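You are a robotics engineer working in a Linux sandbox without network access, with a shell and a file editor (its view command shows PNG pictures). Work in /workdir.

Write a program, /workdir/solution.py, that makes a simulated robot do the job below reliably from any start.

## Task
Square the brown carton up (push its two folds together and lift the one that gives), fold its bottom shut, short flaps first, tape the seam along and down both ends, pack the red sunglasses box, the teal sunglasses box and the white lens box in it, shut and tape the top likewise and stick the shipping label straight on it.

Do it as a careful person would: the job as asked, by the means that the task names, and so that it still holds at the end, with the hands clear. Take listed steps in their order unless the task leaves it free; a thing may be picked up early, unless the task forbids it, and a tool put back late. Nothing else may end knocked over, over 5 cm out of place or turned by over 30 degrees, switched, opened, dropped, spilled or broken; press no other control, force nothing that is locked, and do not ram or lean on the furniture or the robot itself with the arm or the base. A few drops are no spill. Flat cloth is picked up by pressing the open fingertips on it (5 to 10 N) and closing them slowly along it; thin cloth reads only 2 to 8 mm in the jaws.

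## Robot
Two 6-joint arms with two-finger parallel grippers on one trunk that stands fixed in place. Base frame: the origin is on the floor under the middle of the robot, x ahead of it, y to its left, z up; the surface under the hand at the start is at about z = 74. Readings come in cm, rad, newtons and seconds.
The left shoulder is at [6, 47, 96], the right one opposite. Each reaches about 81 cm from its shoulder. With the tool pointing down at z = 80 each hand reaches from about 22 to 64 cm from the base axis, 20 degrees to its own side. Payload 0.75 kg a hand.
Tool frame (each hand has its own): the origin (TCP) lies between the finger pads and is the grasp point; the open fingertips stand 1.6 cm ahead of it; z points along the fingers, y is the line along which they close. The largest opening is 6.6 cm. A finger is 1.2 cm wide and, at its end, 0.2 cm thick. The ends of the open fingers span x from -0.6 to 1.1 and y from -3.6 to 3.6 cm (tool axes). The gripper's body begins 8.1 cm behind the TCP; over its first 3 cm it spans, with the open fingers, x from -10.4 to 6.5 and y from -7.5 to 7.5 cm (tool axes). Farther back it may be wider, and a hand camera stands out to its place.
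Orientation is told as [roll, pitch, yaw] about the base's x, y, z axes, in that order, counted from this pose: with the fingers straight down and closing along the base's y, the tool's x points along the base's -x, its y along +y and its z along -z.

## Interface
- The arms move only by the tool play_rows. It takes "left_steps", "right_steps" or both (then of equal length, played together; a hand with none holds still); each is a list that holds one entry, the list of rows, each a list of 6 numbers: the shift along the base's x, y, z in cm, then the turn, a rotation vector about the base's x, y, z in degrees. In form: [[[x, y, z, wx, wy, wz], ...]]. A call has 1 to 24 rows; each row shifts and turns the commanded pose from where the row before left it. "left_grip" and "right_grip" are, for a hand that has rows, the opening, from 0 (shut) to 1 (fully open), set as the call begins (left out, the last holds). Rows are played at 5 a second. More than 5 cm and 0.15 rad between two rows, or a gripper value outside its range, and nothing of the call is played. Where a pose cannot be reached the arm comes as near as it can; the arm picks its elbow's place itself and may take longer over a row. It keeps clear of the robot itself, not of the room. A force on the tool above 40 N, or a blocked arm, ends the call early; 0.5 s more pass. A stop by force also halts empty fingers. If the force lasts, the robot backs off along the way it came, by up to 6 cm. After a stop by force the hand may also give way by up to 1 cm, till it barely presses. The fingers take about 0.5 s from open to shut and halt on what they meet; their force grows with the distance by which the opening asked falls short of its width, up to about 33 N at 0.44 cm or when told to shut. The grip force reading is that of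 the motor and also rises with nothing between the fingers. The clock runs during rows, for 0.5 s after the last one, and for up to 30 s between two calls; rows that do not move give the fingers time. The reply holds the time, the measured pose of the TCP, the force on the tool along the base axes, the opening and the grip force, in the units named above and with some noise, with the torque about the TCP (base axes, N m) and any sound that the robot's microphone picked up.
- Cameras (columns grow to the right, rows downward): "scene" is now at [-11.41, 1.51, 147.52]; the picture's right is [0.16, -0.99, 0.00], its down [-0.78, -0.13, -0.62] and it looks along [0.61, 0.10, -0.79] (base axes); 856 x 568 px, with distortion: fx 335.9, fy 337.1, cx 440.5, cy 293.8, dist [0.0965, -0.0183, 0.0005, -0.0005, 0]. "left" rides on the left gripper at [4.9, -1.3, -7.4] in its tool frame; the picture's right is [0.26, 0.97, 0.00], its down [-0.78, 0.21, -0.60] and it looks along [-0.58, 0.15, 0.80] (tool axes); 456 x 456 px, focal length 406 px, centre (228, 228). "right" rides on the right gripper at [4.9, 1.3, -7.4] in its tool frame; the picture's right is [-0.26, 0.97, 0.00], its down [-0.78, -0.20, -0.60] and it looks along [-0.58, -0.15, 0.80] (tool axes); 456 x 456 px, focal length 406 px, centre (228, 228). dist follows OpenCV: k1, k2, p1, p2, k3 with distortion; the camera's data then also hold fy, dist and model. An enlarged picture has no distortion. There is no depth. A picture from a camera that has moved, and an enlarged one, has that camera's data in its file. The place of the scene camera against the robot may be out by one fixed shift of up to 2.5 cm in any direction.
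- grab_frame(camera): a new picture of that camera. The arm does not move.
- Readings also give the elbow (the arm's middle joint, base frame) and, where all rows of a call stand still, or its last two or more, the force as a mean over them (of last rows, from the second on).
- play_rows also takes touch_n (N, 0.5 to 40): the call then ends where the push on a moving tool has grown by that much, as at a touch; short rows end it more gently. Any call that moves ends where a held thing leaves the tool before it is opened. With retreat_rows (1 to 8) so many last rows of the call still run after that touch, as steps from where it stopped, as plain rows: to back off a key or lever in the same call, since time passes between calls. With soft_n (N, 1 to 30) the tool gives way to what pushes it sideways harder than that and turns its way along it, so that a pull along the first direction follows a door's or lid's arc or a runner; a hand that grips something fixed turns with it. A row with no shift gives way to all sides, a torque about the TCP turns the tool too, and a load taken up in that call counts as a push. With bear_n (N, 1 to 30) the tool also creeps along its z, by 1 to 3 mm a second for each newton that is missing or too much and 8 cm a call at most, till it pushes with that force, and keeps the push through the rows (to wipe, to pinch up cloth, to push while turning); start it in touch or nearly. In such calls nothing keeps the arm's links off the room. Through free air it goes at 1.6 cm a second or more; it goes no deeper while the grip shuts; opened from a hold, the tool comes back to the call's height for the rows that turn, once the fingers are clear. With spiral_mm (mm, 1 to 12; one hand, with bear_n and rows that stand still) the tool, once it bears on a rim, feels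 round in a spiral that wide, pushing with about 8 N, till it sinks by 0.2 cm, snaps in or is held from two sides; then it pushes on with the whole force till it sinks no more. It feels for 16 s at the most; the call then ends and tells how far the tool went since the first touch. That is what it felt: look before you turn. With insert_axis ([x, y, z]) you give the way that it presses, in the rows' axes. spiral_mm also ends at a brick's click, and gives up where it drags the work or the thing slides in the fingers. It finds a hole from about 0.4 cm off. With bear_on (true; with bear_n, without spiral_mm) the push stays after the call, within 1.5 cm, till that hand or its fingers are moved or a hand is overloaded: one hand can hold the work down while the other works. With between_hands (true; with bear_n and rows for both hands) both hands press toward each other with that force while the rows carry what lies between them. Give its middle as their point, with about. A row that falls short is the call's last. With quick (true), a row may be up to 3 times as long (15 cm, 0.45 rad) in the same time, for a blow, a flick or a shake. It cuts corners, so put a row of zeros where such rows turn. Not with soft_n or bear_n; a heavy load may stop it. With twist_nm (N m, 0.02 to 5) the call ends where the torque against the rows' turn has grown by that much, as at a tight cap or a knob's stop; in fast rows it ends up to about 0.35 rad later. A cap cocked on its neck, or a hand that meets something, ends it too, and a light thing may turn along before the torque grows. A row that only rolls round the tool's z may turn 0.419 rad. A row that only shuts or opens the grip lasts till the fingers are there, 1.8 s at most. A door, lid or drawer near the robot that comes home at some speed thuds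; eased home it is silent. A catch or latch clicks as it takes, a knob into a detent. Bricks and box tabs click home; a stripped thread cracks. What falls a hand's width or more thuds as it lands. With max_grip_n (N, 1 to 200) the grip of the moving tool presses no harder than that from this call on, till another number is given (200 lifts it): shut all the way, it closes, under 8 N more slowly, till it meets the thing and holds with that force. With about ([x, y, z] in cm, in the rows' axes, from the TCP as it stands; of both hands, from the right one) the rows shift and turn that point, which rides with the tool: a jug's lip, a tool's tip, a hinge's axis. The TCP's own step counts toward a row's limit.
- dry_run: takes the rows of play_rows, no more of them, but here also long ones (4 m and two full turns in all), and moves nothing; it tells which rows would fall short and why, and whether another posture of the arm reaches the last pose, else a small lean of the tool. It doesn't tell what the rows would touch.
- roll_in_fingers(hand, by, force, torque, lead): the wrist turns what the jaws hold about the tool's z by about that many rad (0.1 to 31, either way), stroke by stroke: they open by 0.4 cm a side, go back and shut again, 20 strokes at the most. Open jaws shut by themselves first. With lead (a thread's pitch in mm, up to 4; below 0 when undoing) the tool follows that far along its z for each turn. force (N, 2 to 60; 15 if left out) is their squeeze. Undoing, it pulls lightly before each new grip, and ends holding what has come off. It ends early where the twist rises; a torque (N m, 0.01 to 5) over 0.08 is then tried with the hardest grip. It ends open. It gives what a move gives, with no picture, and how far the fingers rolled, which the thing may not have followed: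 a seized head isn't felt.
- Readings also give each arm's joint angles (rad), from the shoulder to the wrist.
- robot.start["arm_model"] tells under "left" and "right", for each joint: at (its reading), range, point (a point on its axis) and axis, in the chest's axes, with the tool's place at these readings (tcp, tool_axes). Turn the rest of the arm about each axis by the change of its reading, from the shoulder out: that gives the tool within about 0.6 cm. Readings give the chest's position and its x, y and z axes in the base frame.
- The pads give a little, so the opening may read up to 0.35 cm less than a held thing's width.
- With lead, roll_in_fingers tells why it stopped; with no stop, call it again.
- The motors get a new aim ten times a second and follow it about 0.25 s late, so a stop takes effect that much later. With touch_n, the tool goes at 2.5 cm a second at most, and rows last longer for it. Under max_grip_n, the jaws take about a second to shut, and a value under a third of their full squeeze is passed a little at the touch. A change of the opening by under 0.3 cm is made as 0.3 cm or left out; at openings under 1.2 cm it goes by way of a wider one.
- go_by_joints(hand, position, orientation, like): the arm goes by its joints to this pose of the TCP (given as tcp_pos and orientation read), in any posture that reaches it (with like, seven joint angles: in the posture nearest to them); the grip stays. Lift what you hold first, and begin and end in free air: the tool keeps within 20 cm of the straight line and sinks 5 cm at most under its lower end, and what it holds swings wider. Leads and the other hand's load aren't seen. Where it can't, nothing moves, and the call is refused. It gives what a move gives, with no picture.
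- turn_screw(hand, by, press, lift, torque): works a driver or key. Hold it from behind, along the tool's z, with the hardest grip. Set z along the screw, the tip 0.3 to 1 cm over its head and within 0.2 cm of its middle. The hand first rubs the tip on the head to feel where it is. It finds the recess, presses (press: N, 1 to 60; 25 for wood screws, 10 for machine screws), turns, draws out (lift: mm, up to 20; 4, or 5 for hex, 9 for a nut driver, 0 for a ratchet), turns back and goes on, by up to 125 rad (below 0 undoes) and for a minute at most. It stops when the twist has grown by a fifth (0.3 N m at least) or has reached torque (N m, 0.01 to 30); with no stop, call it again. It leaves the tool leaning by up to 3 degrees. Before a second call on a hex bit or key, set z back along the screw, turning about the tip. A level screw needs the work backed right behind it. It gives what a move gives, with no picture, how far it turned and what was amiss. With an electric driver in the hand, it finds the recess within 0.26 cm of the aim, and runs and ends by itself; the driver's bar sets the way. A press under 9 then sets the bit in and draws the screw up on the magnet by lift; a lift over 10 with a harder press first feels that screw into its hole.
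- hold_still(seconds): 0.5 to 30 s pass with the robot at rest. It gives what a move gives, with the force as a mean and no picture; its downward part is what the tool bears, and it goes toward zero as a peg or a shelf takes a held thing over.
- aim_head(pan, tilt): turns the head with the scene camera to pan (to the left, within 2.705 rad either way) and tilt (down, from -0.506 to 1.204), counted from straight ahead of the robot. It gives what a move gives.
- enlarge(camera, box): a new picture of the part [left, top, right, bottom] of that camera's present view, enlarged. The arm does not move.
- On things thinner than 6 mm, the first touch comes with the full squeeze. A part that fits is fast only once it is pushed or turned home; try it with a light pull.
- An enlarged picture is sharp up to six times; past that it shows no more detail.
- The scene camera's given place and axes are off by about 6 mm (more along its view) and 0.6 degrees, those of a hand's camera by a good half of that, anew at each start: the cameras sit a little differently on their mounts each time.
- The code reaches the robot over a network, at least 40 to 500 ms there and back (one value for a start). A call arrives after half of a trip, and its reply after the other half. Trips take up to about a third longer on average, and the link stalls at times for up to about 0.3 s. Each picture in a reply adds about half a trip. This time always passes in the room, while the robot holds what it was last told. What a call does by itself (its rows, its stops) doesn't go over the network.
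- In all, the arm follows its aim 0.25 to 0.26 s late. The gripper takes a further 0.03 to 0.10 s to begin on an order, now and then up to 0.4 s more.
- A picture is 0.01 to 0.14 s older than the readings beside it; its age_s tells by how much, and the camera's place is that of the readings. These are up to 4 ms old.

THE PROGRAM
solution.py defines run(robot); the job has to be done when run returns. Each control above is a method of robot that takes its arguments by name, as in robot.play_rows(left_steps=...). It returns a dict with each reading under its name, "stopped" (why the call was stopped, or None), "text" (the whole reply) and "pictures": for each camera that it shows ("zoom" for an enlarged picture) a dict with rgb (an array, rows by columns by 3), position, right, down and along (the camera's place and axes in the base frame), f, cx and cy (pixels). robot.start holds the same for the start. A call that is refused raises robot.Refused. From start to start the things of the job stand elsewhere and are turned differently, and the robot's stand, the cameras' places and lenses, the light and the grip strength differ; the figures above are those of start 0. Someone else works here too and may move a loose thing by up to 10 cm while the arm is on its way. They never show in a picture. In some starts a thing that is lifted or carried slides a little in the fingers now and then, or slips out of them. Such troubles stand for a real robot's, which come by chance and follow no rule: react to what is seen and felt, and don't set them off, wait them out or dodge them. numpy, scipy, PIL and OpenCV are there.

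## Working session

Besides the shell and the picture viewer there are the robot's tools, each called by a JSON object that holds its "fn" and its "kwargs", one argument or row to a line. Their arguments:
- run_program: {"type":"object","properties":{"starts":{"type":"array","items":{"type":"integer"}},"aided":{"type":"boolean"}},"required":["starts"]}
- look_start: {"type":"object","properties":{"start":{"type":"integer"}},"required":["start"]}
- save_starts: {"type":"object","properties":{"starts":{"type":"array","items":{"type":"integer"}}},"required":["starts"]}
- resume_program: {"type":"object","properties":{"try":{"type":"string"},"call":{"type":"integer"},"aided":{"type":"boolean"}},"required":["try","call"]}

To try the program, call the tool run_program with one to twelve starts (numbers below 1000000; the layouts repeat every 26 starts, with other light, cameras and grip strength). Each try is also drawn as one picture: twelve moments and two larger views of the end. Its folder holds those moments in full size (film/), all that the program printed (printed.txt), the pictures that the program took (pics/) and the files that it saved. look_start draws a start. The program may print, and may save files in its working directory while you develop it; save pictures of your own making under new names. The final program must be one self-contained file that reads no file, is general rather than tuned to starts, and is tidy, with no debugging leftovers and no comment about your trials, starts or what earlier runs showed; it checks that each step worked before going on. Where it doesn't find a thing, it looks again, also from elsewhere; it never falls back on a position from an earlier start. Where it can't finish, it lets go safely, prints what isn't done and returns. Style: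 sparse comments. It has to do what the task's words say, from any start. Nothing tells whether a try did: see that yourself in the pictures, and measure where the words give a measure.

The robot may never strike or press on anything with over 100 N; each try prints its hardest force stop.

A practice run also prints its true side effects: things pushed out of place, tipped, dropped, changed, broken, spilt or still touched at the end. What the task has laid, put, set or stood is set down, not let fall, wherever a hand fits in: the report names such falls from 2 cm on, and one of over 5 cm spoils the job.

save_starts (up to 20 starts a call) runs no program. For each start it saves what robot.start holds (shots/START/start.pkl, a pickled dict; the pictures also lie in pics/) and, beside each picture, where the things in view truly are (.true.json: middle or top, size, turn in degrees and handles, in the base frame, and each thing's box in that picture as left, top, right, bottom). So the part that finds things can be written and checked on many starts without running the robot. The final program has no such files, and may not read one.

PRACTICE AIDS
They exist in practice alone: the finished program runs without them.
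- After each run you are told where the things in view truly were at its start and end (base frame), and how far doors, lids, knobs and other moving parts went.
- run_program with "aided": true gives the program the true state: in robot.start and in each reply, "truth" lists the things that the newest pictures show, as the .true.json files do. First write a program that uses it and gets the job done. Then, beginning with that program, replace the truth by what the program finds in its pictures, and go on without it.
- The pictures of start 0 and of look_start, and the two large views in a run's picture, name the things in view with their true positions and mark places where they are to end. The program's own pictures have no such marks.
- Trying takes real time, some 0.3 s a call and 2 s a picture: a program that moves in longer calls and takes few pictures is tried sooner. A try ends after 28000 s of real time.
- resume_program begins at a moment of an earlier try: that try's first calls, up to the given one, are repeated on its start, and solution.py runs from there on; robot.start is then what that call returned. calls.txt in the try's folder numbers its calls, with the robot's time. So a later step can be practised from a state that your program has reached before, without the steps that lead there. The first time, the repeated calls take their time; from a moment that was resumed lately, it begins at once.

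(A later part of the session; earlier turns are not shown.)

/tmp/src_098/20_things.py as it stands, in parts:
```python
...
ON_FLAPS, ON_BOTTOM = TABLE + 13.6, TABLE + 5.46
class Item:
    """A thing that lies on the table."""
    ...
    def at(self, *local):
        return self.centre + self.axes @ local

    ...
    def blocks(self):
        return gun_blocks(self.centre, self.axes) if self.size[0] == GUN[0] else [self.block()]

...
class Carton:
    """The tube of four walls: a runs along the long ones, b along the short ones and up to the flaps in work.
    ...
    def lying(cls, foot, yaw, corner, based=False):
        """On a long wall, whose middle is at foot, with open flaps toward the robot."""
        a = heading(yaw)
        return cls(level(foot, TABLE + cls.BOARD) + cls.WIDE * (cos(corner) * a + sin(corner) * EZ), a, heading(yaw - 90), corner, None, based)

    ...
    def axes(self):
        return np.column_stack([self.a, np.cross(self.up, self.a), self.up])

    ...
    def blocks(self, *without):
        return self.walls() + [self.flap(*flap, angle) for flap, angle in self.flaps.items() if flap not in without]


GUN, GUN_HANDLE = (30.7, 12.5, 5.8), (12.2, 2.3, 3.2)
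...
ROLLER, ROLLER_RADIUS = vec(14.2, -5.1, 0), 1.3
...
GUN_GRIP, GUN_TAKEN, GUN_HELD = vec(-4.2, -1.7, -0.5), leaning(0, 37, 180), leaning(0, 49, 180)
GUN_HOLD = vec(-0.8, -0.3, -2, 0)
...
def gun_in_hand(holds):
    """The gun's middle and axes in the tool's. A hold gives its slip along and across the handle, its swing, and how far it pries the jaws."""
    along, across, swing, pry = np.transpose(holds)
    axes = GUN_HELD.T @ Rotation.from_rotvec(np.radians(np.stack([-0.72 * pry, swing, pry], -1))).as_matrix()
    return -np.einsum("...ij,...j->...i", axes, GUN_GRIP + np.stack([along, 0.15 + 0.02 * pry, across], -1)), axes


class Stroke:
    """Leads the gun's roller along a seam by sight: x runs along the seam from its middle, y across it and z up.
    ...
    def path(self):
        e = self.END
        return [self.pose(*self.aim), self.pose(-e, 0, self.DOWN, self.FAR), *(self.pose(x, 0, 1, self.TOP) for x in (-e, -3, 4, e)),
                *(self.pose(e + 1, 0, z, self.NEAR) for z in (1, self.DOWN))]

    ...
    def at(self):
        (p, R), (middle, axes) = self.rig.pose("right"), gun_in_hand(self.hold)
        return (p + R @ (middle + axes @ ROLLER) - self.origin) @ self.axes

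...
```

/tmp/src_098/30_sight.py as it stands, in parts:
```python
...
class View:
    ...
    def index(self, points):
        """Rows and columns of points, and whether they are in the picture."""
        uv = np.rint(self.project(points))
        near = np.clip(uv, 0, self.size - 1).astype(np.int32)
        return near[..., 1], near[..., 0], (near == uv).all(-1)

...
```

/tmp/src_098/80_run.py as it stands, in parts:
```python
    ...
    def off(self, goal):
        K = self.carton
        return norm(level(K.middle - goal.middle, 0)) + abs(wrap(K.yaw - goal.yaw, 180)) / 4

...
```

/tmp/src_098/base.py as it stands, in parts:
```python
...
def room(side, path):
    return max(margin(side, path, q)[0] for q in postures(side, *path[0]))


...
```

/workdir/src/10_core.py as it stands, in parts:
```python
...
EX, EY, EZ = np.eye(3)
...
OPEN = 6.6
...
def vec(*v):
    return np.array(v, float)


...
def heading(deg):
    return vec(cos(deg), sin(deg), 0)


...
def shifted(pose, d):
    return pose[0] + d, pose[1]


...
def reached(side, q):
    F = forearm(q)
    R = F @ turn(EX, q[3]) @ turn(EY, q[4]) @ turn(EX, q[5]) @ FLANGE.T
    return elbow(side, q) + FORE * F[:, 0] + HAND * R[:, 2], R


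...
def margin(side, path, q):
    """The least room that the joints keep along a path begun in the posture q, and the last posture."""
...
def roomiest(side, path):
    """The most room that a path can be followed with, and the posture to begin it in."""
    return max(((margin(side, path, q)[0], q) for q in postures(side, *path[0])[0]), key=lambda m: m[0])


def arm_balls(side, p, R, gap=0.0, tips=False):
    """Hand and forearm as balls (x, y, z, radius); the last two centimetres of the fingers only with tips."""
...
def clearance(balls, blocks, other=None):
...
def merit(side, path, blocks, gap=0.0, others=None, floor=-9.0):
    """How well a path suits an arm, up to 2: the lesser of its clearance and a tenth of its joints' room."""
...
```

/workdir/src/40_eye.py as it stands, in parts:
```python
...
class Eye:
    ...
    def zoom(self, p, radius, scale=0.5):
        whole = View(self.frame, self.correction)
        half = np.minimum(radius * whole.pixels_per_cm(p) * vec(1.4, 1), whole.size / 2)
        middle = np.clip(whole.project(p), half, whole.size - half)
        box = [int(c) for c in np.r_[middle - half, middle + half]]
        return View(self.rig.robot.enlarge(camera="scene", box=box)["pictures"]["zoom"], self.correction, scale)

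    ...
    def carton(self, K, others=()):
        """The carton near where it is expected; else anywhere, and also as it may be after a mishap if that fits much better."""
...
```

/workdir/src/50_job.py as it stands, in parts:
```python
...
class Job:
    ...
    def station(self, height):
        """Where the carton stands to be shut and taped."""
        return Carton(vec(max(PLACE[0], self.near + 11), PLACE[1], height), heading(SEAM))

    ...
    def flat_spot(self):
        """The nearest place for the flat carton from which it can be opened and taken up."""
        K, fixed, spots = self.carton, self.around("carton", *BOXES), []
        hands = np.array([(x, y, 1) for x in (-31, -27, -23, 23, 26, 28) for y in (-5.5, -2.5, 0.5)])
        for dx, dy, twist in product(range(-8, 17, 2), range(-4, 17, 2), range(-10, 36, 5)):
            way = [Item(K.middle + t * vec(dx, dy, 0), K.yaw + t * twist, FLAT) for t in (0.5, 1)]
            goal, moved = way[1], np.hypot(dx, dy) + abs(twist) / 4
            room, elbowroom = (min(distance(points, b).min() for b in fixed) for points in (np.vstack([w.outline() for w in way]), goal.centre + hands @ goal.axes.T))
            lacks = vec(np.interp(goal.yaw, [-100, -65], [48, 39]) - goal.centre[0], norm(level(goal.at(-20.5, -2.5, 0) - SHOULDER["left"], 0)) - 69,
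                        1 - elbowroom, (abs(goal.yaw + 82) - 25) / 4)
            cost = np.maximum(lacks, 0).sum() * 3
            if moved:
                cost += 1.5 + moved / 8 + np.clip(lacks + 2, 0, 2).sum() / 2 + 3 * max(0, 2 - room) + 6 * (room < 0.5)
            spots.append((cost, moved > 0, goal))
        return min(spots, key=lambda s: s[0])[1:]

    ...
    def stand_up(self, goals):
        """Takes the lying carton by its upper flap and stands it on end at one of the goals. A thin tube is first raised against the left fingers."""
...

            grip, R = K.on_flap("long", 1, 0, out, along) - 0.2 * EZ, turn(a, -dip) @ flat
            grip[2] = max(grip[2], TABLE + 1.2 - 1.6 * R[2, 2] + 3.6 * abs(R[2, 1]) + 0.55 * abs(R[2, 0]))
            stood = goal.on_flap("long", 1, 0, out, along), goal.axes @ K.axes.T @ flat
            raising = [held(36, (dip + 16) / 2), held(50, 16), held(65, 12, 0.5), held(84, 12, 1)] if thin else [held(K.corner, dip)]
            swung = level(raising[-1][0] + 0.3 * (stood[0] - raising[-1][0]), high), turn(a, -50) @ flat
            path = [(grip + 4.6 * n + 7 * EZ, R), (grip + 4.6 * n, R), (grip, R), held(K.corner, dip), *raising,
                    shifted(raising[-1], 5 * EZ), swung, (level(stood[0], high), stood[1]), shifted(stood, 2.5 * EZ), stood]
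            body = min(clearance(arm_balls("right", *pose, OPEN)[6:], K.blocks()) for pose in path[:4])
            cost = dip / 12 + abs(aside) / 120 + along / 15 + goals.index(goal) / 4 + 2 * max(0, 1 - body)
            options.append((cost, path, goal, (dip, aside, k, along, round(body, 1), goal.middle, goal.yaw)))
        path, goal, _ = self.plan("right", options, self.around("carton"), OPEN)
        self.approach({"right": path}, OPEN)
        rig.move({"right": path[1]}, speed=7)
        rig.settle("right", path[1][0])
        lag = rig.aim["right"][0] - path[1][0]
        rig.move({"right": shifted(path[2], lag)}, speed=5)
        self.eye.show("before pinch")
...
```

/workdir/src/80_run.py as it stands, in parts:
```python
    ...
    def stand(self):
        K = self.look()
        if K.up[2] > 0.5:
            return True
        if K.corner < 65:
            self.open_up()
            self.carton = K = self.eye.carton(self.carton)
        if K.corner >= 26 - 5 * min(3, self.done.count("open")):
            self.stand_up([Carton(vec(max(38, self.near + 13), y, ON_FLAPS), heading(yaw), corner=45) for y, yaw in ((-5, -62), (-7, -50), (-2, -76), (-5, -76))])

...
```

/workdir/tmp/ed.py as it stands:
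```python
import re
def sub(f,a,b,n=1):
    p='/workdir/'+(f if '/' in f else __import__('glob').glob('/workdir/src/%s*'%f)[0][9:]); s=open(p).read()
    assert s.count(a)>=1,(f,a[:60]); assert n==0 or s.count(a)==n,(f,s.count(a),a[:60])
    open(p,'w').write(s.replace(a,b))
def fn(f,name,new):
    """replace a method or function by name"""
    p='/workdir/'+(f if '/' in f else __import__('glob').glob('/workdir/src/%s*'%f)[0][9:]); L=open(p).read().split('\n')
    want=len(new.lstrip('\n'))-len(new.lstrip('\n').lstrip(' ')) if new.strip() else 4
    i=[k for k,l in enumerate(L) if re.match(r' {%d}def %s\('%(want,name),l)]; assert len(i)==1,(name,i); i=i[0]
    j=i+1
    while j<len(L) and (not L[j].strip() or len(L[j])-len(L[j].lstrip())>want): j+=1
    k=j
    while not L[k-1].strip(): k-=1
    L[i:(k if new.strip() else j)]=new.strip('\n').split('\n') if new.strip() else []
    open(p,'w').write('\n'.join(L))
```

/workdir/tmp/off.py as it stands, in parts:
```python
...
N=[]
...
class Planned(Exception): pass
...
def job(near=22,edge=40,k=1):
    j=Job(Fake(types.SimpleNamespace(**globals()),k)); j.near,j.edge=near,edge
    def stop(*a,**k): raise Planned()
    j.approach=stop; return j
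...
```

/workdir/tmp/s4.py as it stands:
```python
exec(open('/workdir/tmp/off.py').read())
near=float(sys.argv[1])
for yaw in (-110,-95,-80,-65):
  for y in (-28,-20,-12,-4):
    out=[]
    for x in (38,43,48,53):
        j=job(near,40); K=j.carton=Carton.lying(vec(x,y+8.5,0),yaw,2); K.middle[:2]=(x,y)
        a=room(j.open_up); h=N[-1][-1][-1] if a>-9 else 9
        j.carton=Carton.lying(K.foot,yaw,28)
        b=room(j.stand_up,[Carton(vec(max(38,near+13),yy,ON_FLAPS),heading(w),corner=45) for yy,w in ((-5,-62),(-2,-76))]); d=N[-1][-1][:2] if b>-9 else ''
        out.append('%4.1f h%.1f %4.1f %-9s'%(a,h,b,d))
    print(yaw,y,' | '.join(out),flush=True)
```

```bash
cd /workdir && sed -n 75,241p src/30_sight.py
```

```text
            return np.maximum(card, 0.7 * self.colour("orange"))
        if name == "white":
            return ramp(x + y - percentile(x + y, table, 60), -0.33, -0.42) * ramp(x, -0.25, -0.12) * ramp(light, -0.3, -0.05)
        return {"red": ramp(x - np.maximum(y, 0), 0.25, 0.45), "teal": ramp(x, -0.1, -0.3) * ramp(y, -0.3, -0.2),
                "orange": ramp(y, 0.62, 0.85) * ramp(x - y, 0.1, -0.1),
                "black": ramp(light, -0.5, -0.9) * ramp(np.abs(x) + np.abs(y), 0.75, 0.55)}[name]

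    def edges(self, length):
        """For twelve directions, how sharp an edge of this length runs through each pixel."""
        log = np.log(self.rgb + 12)
        layers = blur(np.dstack([log.mean(2), 0.7 * (log[..., 0] - log[..., 2])]), 0.9)
        gx, gy = (cv2.Sobel(layers, cv2.CV_32F, k, 1 - k, scale=1 / 8) for k in (1, 0))
        n = int(length / 2) + 1
        v, u = np.mgrid[-n:n + 1, -n:n + 1]
        steep = []
        for t in range(0, 180, 15):
            line = np.exp(-((u * cos(t) + v * sin(t)) / (0.7 * n)) ** 2 - ((v * cos(t) - u * sin(t)) / 0.7) ** 2)
            across = (gy * cos(t) - gx * sin(t)).astype(np.float32)
            steep.append(np.abs(cv2.filter2D(across, -1, line / line.sum())).max(2))
        most = np.max(steep, 0) + 1e-6
        return [ramp(g - blur(g, 4), 0.002, 0.016) * ramp(g / most, 0.55, 0.85) for g in steep]


def headings(deg):
    return np.stack([cos(deg), sin(deg), 0 * deg], -1)


def carton_panels(q, height, based, sealed):
    """The carton as rectangles (middle and two half sides) for rows q of x, y, yaw, corner and four flap angles.

    It lies on a long wall if height is None. A rectangle's four edges and its colour get weights; shared edges count once."""
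    a, corner, K = headings(q[:, 2]), q[:, 3:4], Carton
    up = headings(q[:, 2] - 90) if height is None else np.tile(EZ, (len(q), 1))
    b = cos(corner) * a + sin(corner) * np.cross(up, a)
    middle = np.c_[q[:, :2], np.full(len(q), height or TABLE + K.BOARD)] + (height is None) * K.WIDE * b
    panels, weights = [], []
    for i, (kind, k) in enumerate(FLAPS):
        short = kind == "short"
        u = k * np.cross(up, b) if short else -k * np.cross(up, a)
        wall, half = middle + k * (K.LONG * a if short else K.WIDE * b) - 0.2 * u, (K.WIDE * b if short else K.LONG * a)
        high, t = K.WALL - short * K.BOARD, q[:, 4 + i:5 + i]
        d = sin(t) * u + cos(t) * up
        panels.append((wall, half, high * up))
        weights.append((short, short, 0.7, 0 if sealed else 0.7, 1))
        if not sealed:
            panels.append((wall + (high + 0.2 * sin(t)) * up + K.FLAP / 2 * d, half, K.FLAP / 2 * d))
            weights.append((0.7, 0.7, 0, 1.3, 1))
        if not based:
            panels.append((wall - (high + K.FLAP / 2) * up, half, K.FLAP / 2 * up))
            weights.append((short, short, 1, 0, 1))
    if sealed:
        panels.append((middle + (K.WALL + 0.3) * up, (K.LONG + 0.2) * a, (K.WIDE + 0.2) * b))
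        weights.append((1.3, 1.3, 1.3, 1.3, 1))
    if based:
        panels.append((middle - (K.WALL + 0.2) * up, K.LONG * a, K.WIDE * b))
        weights.append((0, 0, 0, 0, 1))
    return np.transpose(panels, (2, 0, 1, 3)), np.array(weights, float)


def box_panels(q, size, floor, sides=1):
    """A box or, with no height, a sheet, for rows q of x, y and yaw."""
    middle = np.c_[q[:, :2], np.full(len(q), floor + size[2] / 2)]
    x, y, z = headings(q[:, 2]) * size[0] / 2, headings(q[:, 2] + 90) * size[1] / 2, np.tile(EZ * size[2] / 2, (len(q), 1))
    panels = [(middle + z, x, y)] + [(middle + k * out, along, z) for out, along in ((x, y), (y, x)) for k in (-1, 1) if size[2]]
    weights = [(1, 1, 1, 1, 1)] + [(0.5, 0.5, 0.7, 0, sides)] * (len(panels) - 1)
    return np.transpose(panels, (2, 0, 1, 3)), np.array(weights, float)


class Match:
    """Fits shapes made of rectangles to the edges and the colour in a view."""
    ALONG = np.linspace(-0.84, 0.84, 6)
    SPOTS = np.vstack([np.c_[np.full(6, k), t] for t in [ALONG] for k in (-1, 1)] + [np.c_[t, np.full(6, k)] for t in [ALONG] for k in (-1, 1)]
                      + [list(product((-0.7, 0, 0.7), repeat=2))])

    def __init__(self, view, near, colour, weight, hidden, before=()):
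        middle, _, half = STAND[0]
        self.view, self.cm = view, view.pixels_per_cm(near)
        self.before = np.reshape([(middle + half * EZ, half * EX, half * EY), *before], (1, -1, 3, 3))
        self.open = ~hidden
        self.colour = weight * (2 * view.colour(colour) - 1)
        sharp = view.edges(1.4 * self.cm)
        self.levels = []
        for reach in (1.0, 0.45, 0.14):
            disc = cv2.getStructuringElement(cv2.MORPH_ELLIPSE, (2 * int(0.7 * reach * self.cm) + 1,) * 2)
            self.levels.append(np.array([blur(cv2.dilate(e, disc), 0.6 * reach * self.cm) for e in sharp]))

    def score(self, shape, q, level):
        """For each row of q: the length of edge that is found, less what is missing, plus the area in the right colour; and the share found."""
        panels, weights = shape(q)
        view, n = self.view, len(q)
        points = panels[:, :, None, 0] + self.SPOTS @ panels[:, :, 1:]
        frames = np.concatenate([panels, np.repeat(self.before, n, 0)], 1) - [view.origin, 0 * EZ, 0 * EZ]
        duals = np.linalg.inv(frames + 1e-4 * np.eye(3)).transpose(0, 2, 3, 1).reshape(n, 3, -1)
        depth, u, v = np.split((points.reshape(n, -1, 3) - view.origin).astype(np.float32) @ duals.astype(np.float32), 3, axis=2)
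        behind = ((depth > 1.009) & (np.maximum(np.abs(u), np.abs(v)) < depth)).any(2).reshape(points.shape[:3])
        rows, columns, inside = view.index(points)
        seen = inside & ~behind & self.open[rows, columns]
        sides = (view.project(panels[:, :, :1] + panels[:, :, 1:]) - view.project(panels[:, :, :1] - panels[:, :, 1:])) / self.cm
        area = np.abs(sides[..., 0, 0] * sides[..., 1, 1] - sides[..., 0, 1] * sides[..., 1, 0])
        sides = sides[:, :, [1, 1, 0, 0]]
        lengths = np.linalg.norm(sides, axis=3)
        lengths *= weights[:, :4] * (0.5 + 0.5 * ramp(area / (lengths.max(2) + 1e-6), 0, 0.9))[..., None]
        bins = np.rint(np.arctan2(sides[..., 1], sides[..., 0]) * 12 / np.pi).astype(int) % 12
        share = np.repeat(lengths / 6, 6, 2) * seen[..., :24]
        found = (self.levels[level][np.repeat(bins, 6, 2), rows[..., :24], columns[..., :24]] * share).sum((1, 2))
        coloured = ((self.colour[rows[..., 24:], columns[..., 24:]] * seen[..., 24:]).mean(2) * area) @ weights[:, 4]
        return found - 0.25 * share.sum((1, 2)) + coloured, found / (share.sum((1, 2)) + 1)

    def search(self, shape, guess, spread, samples=2500):
        """The best row near the guess, its score and the share of its edges that was found. Flaps don't shut by themselves."""
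        dice, guess, spread = np.random.default_rng(0), vec(*guess), vec(*spread)
        n, step = len(guess), vec(1, 1, 4, 5, 8, 8, 8, 8)[:len(guess)] * (spread > 0)

        def rate(q, level):
            doubt = np.log1p((((q - guess) / (spread + 1e-9)) ** 2)).sum(1) + np.maximum(q - guess - 12, 0)[:, 4:].sum(1)
            return np.concatenate([self.score(shape, q[i:i + 150], level)[0] for i in range(0, len(q), 150)]) - 1.5 * doubt

        def improve(q, level, size, count):
            trials = q[:, None] + size * step * dice.normal(size=(len(q), count, n)) * (dice.random((len(q), count, n)) < 0.5)
            trials[:, 0] = q
            return trials[np.arange(len(q)), rate(trials.reshape(-1, n), level).reshape(len(q), -1).argmax(1)]

        def sweep(q, level):
            for i in np.flatnonzero(spread[4:]) + 4:
                trials = np.repeat(q[:, None], 27, 1)
                trials[:, 1:, i] = np.arange(-20, 106, 5)
                q = trials[np.arange(len(q)), rate(trials.reshape(-1, n), level).reshape(len(q), -1).argmax(1)]
            return q

        def best(q, level, count):
            kept = []
            for row in q[np.argsort(-rate(q, level))[:200]]:
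                if len(kept) < count and all((np.abs(row - k) > 1.2 * step + 1e-6).any() for k in kept):
                    kept.append(row)
            return np.array(kept)

        q = guess + dice.uniform(-1, 1, (samples, n)) * spread * (np.arange(n) < 4) * np.linspace(0.3, 3, samples)[:, None] ** [1, 1, 0.6, 0.6, 0, 0, 0, 0][:n]
        q = best(q, 0, 8)
        for level, size, count in ((0, 1.2, 8), (0, 0.8, 5), (1, 0.5, 3), (1, 0.35, 2), (2, 0.2, 1), (2, 0.12, 1)):
            for _ in range(3):
                q = improve(q, level, size, 30)
            q = best(sweep(q, level) if size in (1.2, 0.5) else q, level, count)
        score, share = self.score(shape, q, 2)
        return q[0], score[0], share[0]


def ring(x, y, z, radius, count):
    return [(vec(x, y, z) + radius * heading(t), 3.14 * radius / count * heading(t + 90)) for t in np.linspace(0, 360, count, False)]


class GunMatch(Match):
    """Fits the rims of the roll, its hub and the roller, and the edge of the tape between them. A shape gives the gun's middle and axes."""
    PIECES = np.array(ring(3.8, 1, -2.4, 5.35, 32) + ring(3.8, 1, 2.4, 5.35, 32) + ring(3.8, 1, 2.4, 3.75, 24) + 2 * ring(14.2, -5.1, 2.5, 1.3, 12)
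                      + [(p, vec(0.4, -0.8, 0)) for p in np.linspace((9.2, 2.1, 2.4), (12.8, -5.2, 2.4), 8)])
    HUB = np.array(ring(3.8, 1, 2.4, 2.6, 12))[:, 0]

    def score(self, shape, q, level):
        middles, axes = shape(q)
        points, ways = np.einsum("nij,pkj->knpi", axes, self.PIECES)
        points += middles[:, None]
        rows, columns, seen = self.view.index(points)
        seen[:, :32] &= (np.cross(ways[:, :32], axes[:, None, :, 2]) * (self.view.origin - points[:, :32])).sum(2) > 0
        d = self.view.project(points + ways) - self.view.project(points - ways)
        share = np.linalg.norm(self.PIECES[:, 1], axis=1) * 2 * (seen & self.open[rows, columns])
        found = (self.levels[level][np.rint(np.arctan2(d[..., 1], d[..., 0]) * 12 / np.pi).astype(int) % 12, rows, columns] * share).sum(1)
        rows, columns, _ = self.view.index(middles[:, None] + self.HUB @ axes.transpose(0, 2, 1))
        return 2 * (found - 0.25 * share.sum(1)) + self.colour[rows, columns].sum(1), found / (share.sum(1) + 20)
```

```bash
cd /workdir && cat > tmp/s5.py <<'E'
exec(open('/workdir/tmp/off.py').read())
for yaw,x,y,c in ((-95,48,-20,28),(-80,48,-12,28),(-80,48,-20,16)):
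    j=job(22,40); K=Carton.lying(vec(x,y+8.5,0),yaw,2); j.carton=Carton.lying(vec(x,y+8.5,0),yaw,c)
    got=[]
    def plan(side,options,blocks,gap=0,others=None): got.extend([options,blocks]); raise Planned()
    j.plan=plan
    try: j.stand_up([Carton(vec(38,yy,ON_FLAPS),heading(w),corner=45) for yy,w in ((-5,-62),)])
    except Planned: pass
    print(yaw,x,y,c)
    for o in got[0]:
        m=merit('right',o[1],got[1],OPEN,floor=-0.5)
        if m>-0.3 and o[3][0]<40:
            print('  ',o[3][:5],'cost %.1f merit %.2f'%(o[0],m),'joint %.0f'%roomiest('right',o[1])[0],'clear',np.array([clearance(arm_balls('right',*p,OPEN),got[1]) for p in o[1][:8]]), np.array([clearance(arm_balls('right',*p,OPEN)[6:],j.carton.blocks()) for p in o[1][:4]]))
E
python3 tmp/s5.py
```

```text
-95 48 -20 28
   (28, 60, -1, -5, -0.9) cost 6.4 merit 0.95 joint 11 clear [ 4.5  1.   3.2  5.9  6.7  8.   9.3 11.1] [ 4.3  0.7 -0.9 -0.4]
   (36, 60, -1, -5, -1.0) cost 7.2 merit 1.14 joint 11 clear [ 4.8  2.4  4.1  7.5  7.5  8.   9.3 11.1] [ 4.4  0.9 -1.   0.3]
-80 48 -12 28
   (12, 60, 1, -5, -2.1) cost 7.3 merit 1.52 joint 18 clear [ 8.5  1.5  1.5  2.7  5.1  8.5 10.7 12. ] [ 3.8 -2.1 -2.1 -2. ]
   (12, 60, -1, -5, -2.0) cost 7.2 merit 1.52 joint 18 clear [ 7.1  1.5  1.5  2.7  5.1  8.5 10.2 11.4] [ 4.1  0.4 -0.9 -2. ]
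   (20, 60, 1, -5, -2.3) cost 8.5 merit 1.81 joint 18 clear [ 9.3  2.3  2.3  4.3  5.9  8.5 10.7 12. ] [ 3.5 -2.3 -2.3 -1.5]
   (20, 60, -1, -5, -1.2) cost 6.3 merit 1.83 joint 18 clear [ 8.8  2.3  2.3  4.3  5.9  8.5 10.2 11.4] [ 4.2  0.6 -0.9 -1.2]
   (28, 60, 1, -5, -2.2) cost 8.9 merit 1.81 joint 18 clear [ 9.1  3.1  3.1  5.8  6.7  8.5 10.7 12. ] [ 3.3 -2.  -2.2 -1. ]
   (28, 60, -1, -5, -0.9) cost 6.4 merit 1.83 joint 18 clear [ 9.1  3.2  3.2  5.9  6.7  8.5 10.2 11.4] [ 4.3  0.7 -0.9 -0.4]
   (36, 60, 1, -5, -2.3) cost 9.7 merit 1.81 joint 18 clear [ 9.2  3.7  3.7  7.2  7.5  8.5 10.7 12. ] [ 3.1 -1.7 -2.3 -0.5]
   (36, 60, -1, -5, -1.0) cost 7.2 merit 1.83 joint 18 clear [ 9.2  4.1  4.1  7.5  7.5  8.5 10.2 11.4] [ 4.4  0.9 -1.   0.3]
-80 48 -20 16
   (28, 60, 1, -5, -2.2) cost 8.9 merit -0.18 joint 16 clear [ 6.8 -0.2 -0.2  2.5  6.7  8.5 10.7 10.7] [ 3.3 -2.  -2.2 -1. ]
   (28, 60, -1, -5, -1.0) cost 6.5 merit -0.11 joint 18 clear [ 6.9 -0.1 -0.1  2.6  6.7  8.5  9.4 10.7] [ 4.3 -0.1 -1.  -0.4]
   (36, 60, 1, -5, -2.3) cost 9.7 merit 0.45 joint 16 clear [ 7.4  0.4  0.4  3.9  7.5  8.5 10.7 10.7] [ 3.1 -1.8 -2.3 -0.5]
   (36, 60, -1, -5, -1.0) cost 7.2 merit 0.82 joint 18 clear [ 7.8  0.8  0.8  4.2  7.5  8.5  9.4 10.7] [ 4.4  0.8 -1.   0.3]
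```

```bash
cd /workdir && for d in runs/09[568]*; do echo -n "${d#runs/}: "; grep -E "plan right .*array|pinch \[[0-9.]*\]|TROUBLE|LOOK" $d/notes.txt | awk '/LOOK/{l=$0} /plan right/{match(l,/\[[^]]*\]/); s=substr(l,RSTART,32); gsub(/ +/," ",s); printf "\n    %s | %s %s%s%s%s", s,$3,$4,$5,$6,$7; p=1; next} p{printf " -> %s",substr($0,4,40); p=0}'; echo; done | cut -c1-120
```

```text
095_start3: 
    [ 47.1 -18. -91.5 2. 0.  | 1.76 (28,60,1,-5, -> pinch [0.0]
    [ 48.8 -18.4 -82.2 2. 0.  | 2.0 (36,60,1,-5, -> pinch [0.0]
    [ 51.1 -17.9 -75.2 15.7 0.  | 2.0 (36,60,1,-5, -> pinch [0.0]
095_start5: 
    [ 50.8 -5.7 -89.6 2. 0.  | 2.0 (20,60,-1,-5, -> pinch [0.32]
096_start0: 
096_start2: 
096_start3: 
096_start4: 
    [ 50.3 -12.8 -101.2 2.  | 1.16 (28,60,-1,-5, -> pinch [0.29]
    [ 44.7 -11.1 -42.8 90. 0.  | 1.84 (12,60,1,0, -> pinch [0.61]
096_start5: 
    [ 50.8 -6.5 -89.8 2. 0.  | 1.37 (12,60,1,-5, -> pinch [0.0]
    [ 53. -6.8 -83.6 9.7 0.  | 0.7 (12,45,-1,-5, -> TROUBLE 249 stopped in row 3 (right hand
    [ 53.4 -5.3 -81.7 18.1 0.  | 0.7 (20,45,-1,-5, -> TROUBLE 299 stopped in row 1 (right hand
096_start6: 
    [ 49.7 1.9 -100.1 2.  | 0.98 (12,60,-1,-5, -> pinch [0.28]
096_start7: 
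    [ 56. -8.3 -100.2 2.  | 1.66 (12,60,-1,-5, -> pinch [0.27]
096_start8: 
098_start0: 
    [ 43.4 8.6 -78.3 2. 0.  | 1.83 (28,60,-1,-5, -> pinch [0.3]
    [ 45.2 -10.5 -43.4 90. 0.  | 1.66 (12,-15,-1,0, -> pinch [0.34]
098_start1: 
    [ 40.3 -8.2 -74.9 2. 0.  | 1.32 (28,60,1,-5, -> pinch [0.0]
    [ 41. -8. -73.5 14.7 0.  | 1.66 (36,45,-1,-5, -> pinch [0.35]
    [ 43.9 -11.3 -41.1 90. 0.  | 1.2 (12,-15,-1,0, -> pinch [0.38]
098_start2: 
    [ 52.6 -10.3 -97.7 2. 0.  | 1.97 (12,60,1,-5, -> pinch [1.04]
    [ 44.8 -10.8 -47.1 90. 0.  | 1.66 (12,-15,-1,0, -> pinch [0.36]
098_start3: 
    [ 41.8 -11.2 -79.6 2. 0.  | 1.37 (28,60,1,-5, -> pinch [0.0]
    [ 43.2 -8.8 -67.4 15.5 0.  | 0.82 (28,45,-1,-5, -> pinch [0.36]
098_start5: 
    [ 50.1 -6.3 -94.6 2. 0.  | 2.0 (12,60,1,-5, -> pinch [0.0]
    [ 53.6 -6.7 -81.4 24. 0.  | 1.54 (28,60,-1,-5, -> pinch [0.36]
    [ 48.4 -0.3 -84.7 17.3 0.  | 1.01 (20,60,1,-5, -> pinch [0.0]
098_start6: 
    [ 39.5 -0. -76.8 2. 0.  | 0.11 (28,60,1,-5, -> TROUBLE 260 a pose is out of reach
    [ 38.3 -1.6 -77.9 26.9 0.  | 0.9 (28,60,1,-5, -> pinch [0.0]
    [ 42.1 3.4 -63. 2. 0.  | 0.92 (20,45,1,-5, -> pinch [0.39]
    [ 44.2 -11.2 -41.7 90. 0.  | 1.84 (12,60,1,0, -> pinch [0.42]
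098_start7: 
    [ 52.8 2.4 -84.1 14.2 0.  | 0.28 (20,30,-1,-5, -> TROUBLE 360 stopped in row 5 (right hand
    [ 53.7 0.7 -85.7 14. 0.  | 1.5 (36,60,-1,-5, -> pinch [0.27]
    [ 44.3 -11.4 -42.6 90. 0.  | 1.51 (12,-15,-1,0, -> pinch [0.34]
098_start8: 
```

```bash
cd /workdir && python3 - <<'E'
import sys; sys.path.insert(0,'tmp')
from ed import *
sub('50','''            body = min(clearance(arm_balls("right", *pose, OPEN)[6:], K.blocks()) for pose in path[:4])
            cost = dip / 12 + abs(aside) / 120 + along / 15 + goals.index(goal) / 4 + 2 * max(0, 1 - body)''','''            body = clearance(arm_balls("right", *path[1], OPEN)[6:], K.blocks())
            cost = dip / 16 + abs(aside) / 120 + along / 15 + goals.index(goal) / 4 + 2 * max(0, 0.6 - body)''')
sub('tmp/s4.py',"d=N[-1][-1][:2] if","d=N[-1][-1][:3] if")
sub('tmp/s4.py',"a=room(j.open_up); h=N[-1][-1][-1] if a>-9 else 9","a=h=0")
sub('tmp/s4.py',"out.append('%4.1f h%.1f %4.1f %-9s'%(a,h,b,d))","out.append('%4.1f %-13s'%(b,d))")
sub('tmp/s4.py',"Carton.lying(K.foot,yaw,28)","Carton.lying(K.foot,yaw,float(sys.argv[2]))")
sub('tmp/s4.py',"((-5,-62),(-2,-76))","((-5, -62), (-7, -50), (-2, -76), (-5, -76))")
sub('tmp/s4.py',"(-28,-20,-12,-4)","(-24,-16,-8)")
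sub('tmp/s4.py',"(38,43,48,53)","(40,43,46,49,53)")
sub('tmp/s4.py',"(-110,-95,-80,-65)","(-105,-95,-80,-65)")
E
(python3 tmp/s4.py 22 27 > /tmp/a.txt &  python3 tmp/s4.py 22 17 > /tmp/b.txt; wait); cat /tmp/a.txt; echo; cat /tmp/b.txt
```

```text
-105 -24 -9.0               |  0.6 (60, 30, -1)  |  0.1 (36, 45, -1)  |  1.8 (28, 30, -1)  |  0.7 (12, 60, -1) 
-105 -16 -9.0               |  0.6 (60, 30, -1)  |  0.1 (36, 45, -1)  |  1.8 (28, 30, -1)  |  1.8 (28, 30, -1) 
-105 -8 -9.0               |  1.3 (68, 30, -1)  |  0.1 (36, 45, -1)  |  1.8 (28, 30, -1)  |  2.0 (28, 45, -1) 
-95 -24 -9.0               | -9.0               |  1.1 (36, 60, -1)  |  1.0 (20, 60, -1)  |  1.5 (20, 60, -1) 
-95 -16 -9.0               |  0.6 (60, 30, -1)  |  1.1 (36, 60, -1)  |  1.0 (20, 60, -1)  |  1.4 (20, 60, -1) 
-95 -8 -9.0               |  0.6 (60, 30, -1)  |  0.6 (28, 45, -1)  |  1.0 (20, 60, -1)  |  1.2 (12, 60, -1) 
-80 -24 -9.0               |  1.8 (36, 60, -1)  |  1.8 (28, 60, -1)  |  1.8 (20, 60, -1)  |  1.8 (20, 60, -1) 
-80 -16  0.0 (68, 45, -1)  |  1.8 (36, 60, -1)  |  1.8 (28, 60, -1)  |  1.8 (20, 60, -1)  |  1.8 (20, 60, -1) 
-80 -8  0.0 (68, 45, -1)  |  1.8 (36, 60, -1)  |  1.8 (28, 60, -1)  |  1.8 (20, 60, -1)  |  1.8 (20, 60, -1) 
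-65 -24  0.7 (28, 60, -1)  |  1.5 (20, 60, -1)  |  1.8 (20, 60, -1)  |  1.8 (20, 60, -1)  |  1.7 (12, 45, -1) 
-65 -16  1.6 (28, 60, -1)  |  1.5 (20, 60, -1)  |  1.8 (20, 60, -1)  |  1.7 (12, 45, -1)  |  1.7 (12, 45, -1) 
-65 -8  1.6 (28, 60, -1)  |  1.5 (20, 60, -1)  |  1.8 (20, 60, -1)  |  1.7 (12, 45, -1)  |  1.7 (12, 45, 1)  

-105 -24 -9.0               | -9.0               |  0.4 (60, 30, -1)  |  1.8 (44, 30, -1)  |  1.8 (36, 30, -1) 
-105 -16 -9.0               | -9.0               |  0.1 (52, 45, -1)  |  1.8 (44, 30, -1)  |  1.8 (36, 30, -1) 
-105 -8 -9.0               | -9.0               |  0.1 (52, 45, -1)  |  1.9 (44, 45, -1)  |  1.8 (36, 45, -1) 
-95 -24 -9.0               | -9.0               |  0.7 (44, 60, -1)  |  1.1 (36, 60, -1)  |  1.1 (36, 60, -1) 
-95 -16 -9.0               | -9.0               |  0.7 (44, 60, -1)  |  1.1 (36, 60, -1)  |  1.1 (28, 30, -1) 
-95 -8 -9.0               | -9.0               |  0.7 (44, 60, -1)  |  1.1 (36, 60, -1)  |  1.8 (36, 30, -1) 
-80 -24 -9.0               |  1.8 (44, 60, -1)  |  1.8 (44, 60, -1)  |  1.8 (44, 60, -1)  |  1.8 (44, 60, -1) 
-80 -16 -9.0               |  1.8 (44, 60, -1)  |  1.8 (44, 60, -1)  |  1.8 (44, 60, -1)  |  1.8 (44, 60, -1) 
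-80 -8 -9.0               |  1.8 (44, 60, -1)  |  1.8 (44, 60, -1)  |  1.8 (44, 60, -1)  |  1.8 (44, 60, -1) 
-65 -24  0.7 (36, 60, -1)  |  1.8 (44, 60, -1)  |  0.9 (28, 45, -1)  |  0.9 (28, 45, -1)  |  2.0 (36, 45, -1) 
-65 -16  1.8 (44, 60, -1)  |  1.8 (36, 45, -1)  |  0.9 (28, 45, -1)  |  2.0 (36, 45, -1)  |  2.0 (36, 45, -1) 
-65 -8  1.8 (44, 60, -1)  |  1.8 (36, 45, -1)  |  2.0 (36, 45, -1)  |  2.0 (36, 45, -1)  |  2.0 (36, 45, -1) 
```

```bash
cd /workdir && sed -i 's/np.interp(goal.yaw, \[-100, -65\], \[48, 39\])/np.interp(goal.yaw, [-105, -65], [49.5, 40])/' src/50_job.py && cat dev/gun.py | head -60; tail -22 runs/098_start3/notes.txt | cut -c1-150; grep -n "left the tool" -B6 -A12 runs/098_start3/log.txt | cut -c1-140 | head -40; ls runs/098_start3/film runs/091_start3/film | head -40
```

```text
HELD = leaning(0, 49, 180)


def gun_pose(roller, way, rise):
    A = gun_axes(way, rise)
    return roller + A @ (GUN_GRIP[0] - ROLLER), A @ HELD


def gun_note(j, tag, show=True):
    g = j.rig; K = j.carton
    if show: j.eye.show(tag, K.top + 2 * EZ, 20)
    p, R = g.pose("right"); A = R @ HELD.T
    c, B, w = j.eye.gun_in_hand(A)
    F = np.column_stack([-K.a, -K.b, EZ])
    note("   gun", tag, "err", w.round(0), "roller", ((c + B @ ROLLER - K.top) @ F).round(1), "read", ((p + A @ (ROLLER - GUN_GRIP[0]) - K.top) @ F).round(1), "gap", g.gap("right"), [k for k in j.eye.T if "tape" in k and "gun" not in k])
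    return c + B @ ROLLER - (p + A @ (ROLLER - GUN_GRIP[0]))


def loaded(j):
    j.rig.load["right"] = np.c_[(GUN_BALLS[:, :3] - GUN_GRIP[0]) @ HELD, GUN_BALLS[:, 3]]
    j.items.pop("gun", None)
   LOOK 960 z88 [ 37.9 -16.4 -37.   88.9  90.   90.   90.   90. ] | truth None None {}
   plan right 2.0 
   tape [1 1 1 1 1 1 1 1 1 1 1 1 1 1 0 0]
   gun [ 41.22 -56.19  11.33] [ 52.77 -51.4   79.8 ] 10.779173533519897
   plan right 1.92 
   reach [-0.42  0.15 -0.19]
   gap gun 2.21
   plan left 2.0 
   moved? brown [-0.06 -0.52 -0.24] 100 99
   plan left 1.88 
   TROUBLE 986 stopped in row 13 (right hand): the held thing left the tool; the commanded pose is now the measured one
   MARK tape 994 t=1968
   carton 132 0.8
   LOOK 997 z88 [ 38.3 -16.2 -37.   88.9  90.   90.   90.   90. ] | truth None None {}
   plan right 2.0 
   tape [1 1 1 1 1 1 1 1 1 1 1 1 1 1 0 0]
   gun [ 65.23 -49.04  65.81] [ 61.66 -36.74  79.8 ] 94.45324536302672
   plan right 2.0 
   plan right 2.0 
   plan right 2.0 
   plan right 2.0 
   TROUBLE 1012 the tape gun isn't to be seen
1009-980 play_  L d[-14.5 -32.1  -5.1] tip[ 32.9 -10.3 100.7] F[-1.  5. -1.] g6.6 
1010-981 play_  L d[ 0.1  0.1 -6. ] tip[ 33.1 -10.4  95.1] F[-0.  2.  1.] g6.6 
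1011-982 play_ {'left_grip': 0.61} L d[ 0.1  0.  -2.5] tip[ 33.1 -10.4  92.8] F[1. 0. 1.] g4.0 
1012-983 play_ {'left_grip': 0.45} L d[ 0.1  0.  -2.7] tip[ 33.2 -10.9  92.7] F[-4.  2. 20.] g3.0 
1013-984 enlar {'camera': 'scene'} 
1014-985 play_  R d[10.9 11.  10.5] tip[ 57.5 -44.3  99.6] F[-4.  0. -5.] g2.2 
1015:986 play_  R d[ 1.4 12.5 11.8] tip[ 59.7 -37.4 106.4] F[1. 1. 1.] g0.0 STOP stopped in row 13 (right hand): the held thing left the too
1016-987 play_ {'left_grip': 0.76} L d[ 0. -0.  0.] tip[ 33.2 -10.9  92.8] F[-2.  1.  0.] g5.0 
1017-988 play_ {'right_grip': 0.45} R d[ 0. -0.  0.] tip[ 59.7 -37.5 106.4] F[ 1. -0.  1.] g3.0 
1018-989 play_  L d[-0.1 -0.   2.5] tip[ 33.1 -10.9  93.9] F[ 0.  1. -2.] g5.0 
1019-990 play_  L d[-0.1 -0.   2.5] tip[ 33.1 -10.9  95.5] F[ 1. -1. -3.] g5.0 
1020-991 play_  L d[11.4 47.  10.2] tip[ 44.6  36.4 107.9] F[ 4. -2.  0.] g5.0 
1021-992 play_  L d[-17.5  14.7   1.2] tip[ 26.4  51.2 109.8] F[ 2. -0.  0.] g5.0 
1022-993 play_  R d[-31.5 -13.9   0.5] tip[ 27.6 -52.2 107.3] F[ 2. -1.  1.] g3.0 
1023-994 go_by {'hand': 'right'} R d[0 0 0] tip[ 27.5 -52.3 106.3] F[ 2. -1.  2.] g3.0 
1024-MARK tape
1025-995 play_  L d[0. 0. 0.] tip[ 26.3  51.2 109.8] F[3. 0. 3.] g5.0 
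1026-996 play_  R d[0. 0. 0.] tip[ 27.5 -52.3 106.3] F[ 0. -1.  1.] g3.0 
1027-997 enlar {'camera': 'scene'} 
runs/091_start3/film:
00_1003s.png
01_1003s.png
02_1004s.png
03_1004s.png
04_1004s.png
05_1004s.png
06_1047s.png
07_1047s.png
08_1047s.png
09_1047s.png
10_1074s.png
11_1074s.png

runs/098_start3/film:
00_0s.png
01_96s.png
02_210s.png
03_297s.png
04_385s.png
05_519s.png
06_796s.png
07_1042s.png
08_1262s.png
09_1479s.png
10_1775s.png
11_1991s.png
```

```bash
cd /workdir && cat > tmp/g1.py <<'E'
exec(open('/workdir/tmp/off.py').read())
j=job(22,40)
def tell(pose):
    p,R=pose; m,A=gun_in_hand(GUN_HOLD); c=p+R@m; A=R@A
    return 'tcp %s roll %s roller %s gx %s gz %s'%(p.round(),(c+A@(3.8,1,0)).round(),(c+A@ROLLER).round(),A[:,0],A[:,2])
for g in ((48,-52,8),(46,-37,2),(50,-62,20)):
  gun=Item(g[:2],g[2],GUN); at=gun.at(*GUN_GRIP),gun.axes@GUN_TAKEN
  for H in (ON_FLAPS,ON_BOTTOM):
    K=j.station(H); s=Stroke(j.eye,K); P=s.path()
    q0=roomiest('right',[shifted(at,z*EZ) for z in (9,0)])[1]; qa=margin('right',[shifted(at,z*EZ) for z in (9,15)],q0)[1]; m,qb=roomiest('right',P)
    print(g,H,'q0',q0.round(),qa.round(),'->',qb.round(),round(m), 'straight',margin('right',[shifted(at,15*EZ),P[0]],qa)[0].round())
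    if g[0]==48 and H==ON_FLAPS:
        for t in np.linspace(0,1,6): print('   ',tell(reached('right',qa+t*(qb-qa))))
E
python3 tmp/g1.py; python3 tmp/pp.py 2 560 098.3:997 098.3:1002
```

```text
(48, -52, 8) 87.6 q0 [-19.   6. 136.  77.  16.  81.] [-19.  -3. 132.  44.  23. 116.] -> [  6.  22.  50.  36.  82. -39.] 30 straight -146.0
    tcp [ 44. -54.  91.] roll [ 52. -51.  91.] roller [ 63. -55.  89.] gx [ 1.   0.1 -0.2] gz [0.2 0.  1. ]
    tcp [ 51. -50.  97.] roll [ 55. -42.  95.] roller [ 67. -40.  96.] gx [ 0.7  0.7 -0.2] gz [-0.1  0.3  0.9]
    tcp [ 55. -45. 102.] roll [ 55. -37.  99.] roller [ 63. -27.  99.] gx [ 0.3  0.9 -0.3] gz [-0.5  0.4  0.7]
    tcp [ 58. -40. 107.] roll [ 55. -34. 101.] roller [ 56. -22. 100.] gx [-0.1  0.8 -0.6] gz [-0.9  0.1  0.4]
    tcp [ 59. -34. 112.] roll [ 56. -33. 104.] roller [ 51. -23.  98.] gx [-0.3  0.5 -0.8] gz [-0.9 -0.3  0.1]
    tcp [ 58. -30. 116.] roll [ 58. -31. 107.] roller [ 52. -26.  98.] gx [-0.1  0.1 -1. ] gz [-0.6 -0.8 -0. ]
(48, -52, 8) 79.46 q0 [-19.   6. 136.  77.  16.  81.] [-19.  -3. 132.  44.  23. 116.] -> [  6.  19.  71.  39.  68. -49.] 32 straight -136.0
(46, -37, 2) 87.6 q0 [ 18.   3. 141. -90.  10. -77.] [  18.   -8.  137.  -34.   17. -134.] -> [  6.  22.  50.  36.  82. -39.] 30 straight 17.0
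(46, -37, 2) 79.46 q0 [ 18.   3. 141. -90.  10. -77.] [  18.   -8.  137.  -34.   17. -134.] -> [  6.  19.  71.  39.  68. -49.] 32 straight 17.0
(50, -62, 20) 87.6 q0 [-37.  19. 116.  56.  37.  79.] [-37.  12. 112.  47.  44.  92.] -> [  6.  22.  50.  36.  82. -39.] 30 straight -146.0
(50, -62, 20) 79.46 q0 [-37.  19. 116.  56.  37.  79.] [-37.  12. 112.  47.  44.  92.] -> [  6.  19.  71.  39.  68. -49.] 32 straight -136.0
```

View /workdir/tmp/m.png

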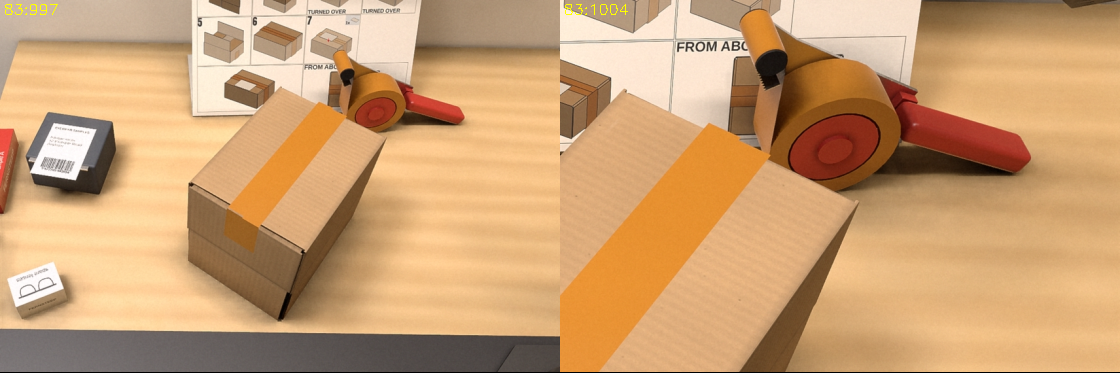

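```bash
cd /workdir && python3 - <<'E'
import glob,cv2,numpy as np,os
ims=[]
for r in ('051','062','091','092'):
    d=sorted(glob.glob('runs/%s*'%r))[-1]
    z=sorted(glob.glob(d+'/pics/*zoom.png'),key=lambda f:int(os.path.basename(f).split('_')[0]))
    f=z[-1] if r>'09' and z else sorted(glob.glob(d+'/film/*.png'))[-1]
    im=cv2.resize(cv2.imread(f),(540,360),interpolation=cv2.INTER_AREA); cv2.putText(im,r,(3,14),0,0.5,(0,255,255)); ims.append(im)
cv2.imwrite('tmp/m.png',np.vstack([np.hstack(ims[:2]),np.hstack(ims[2:])]))
E
```

```text
(no output)
```

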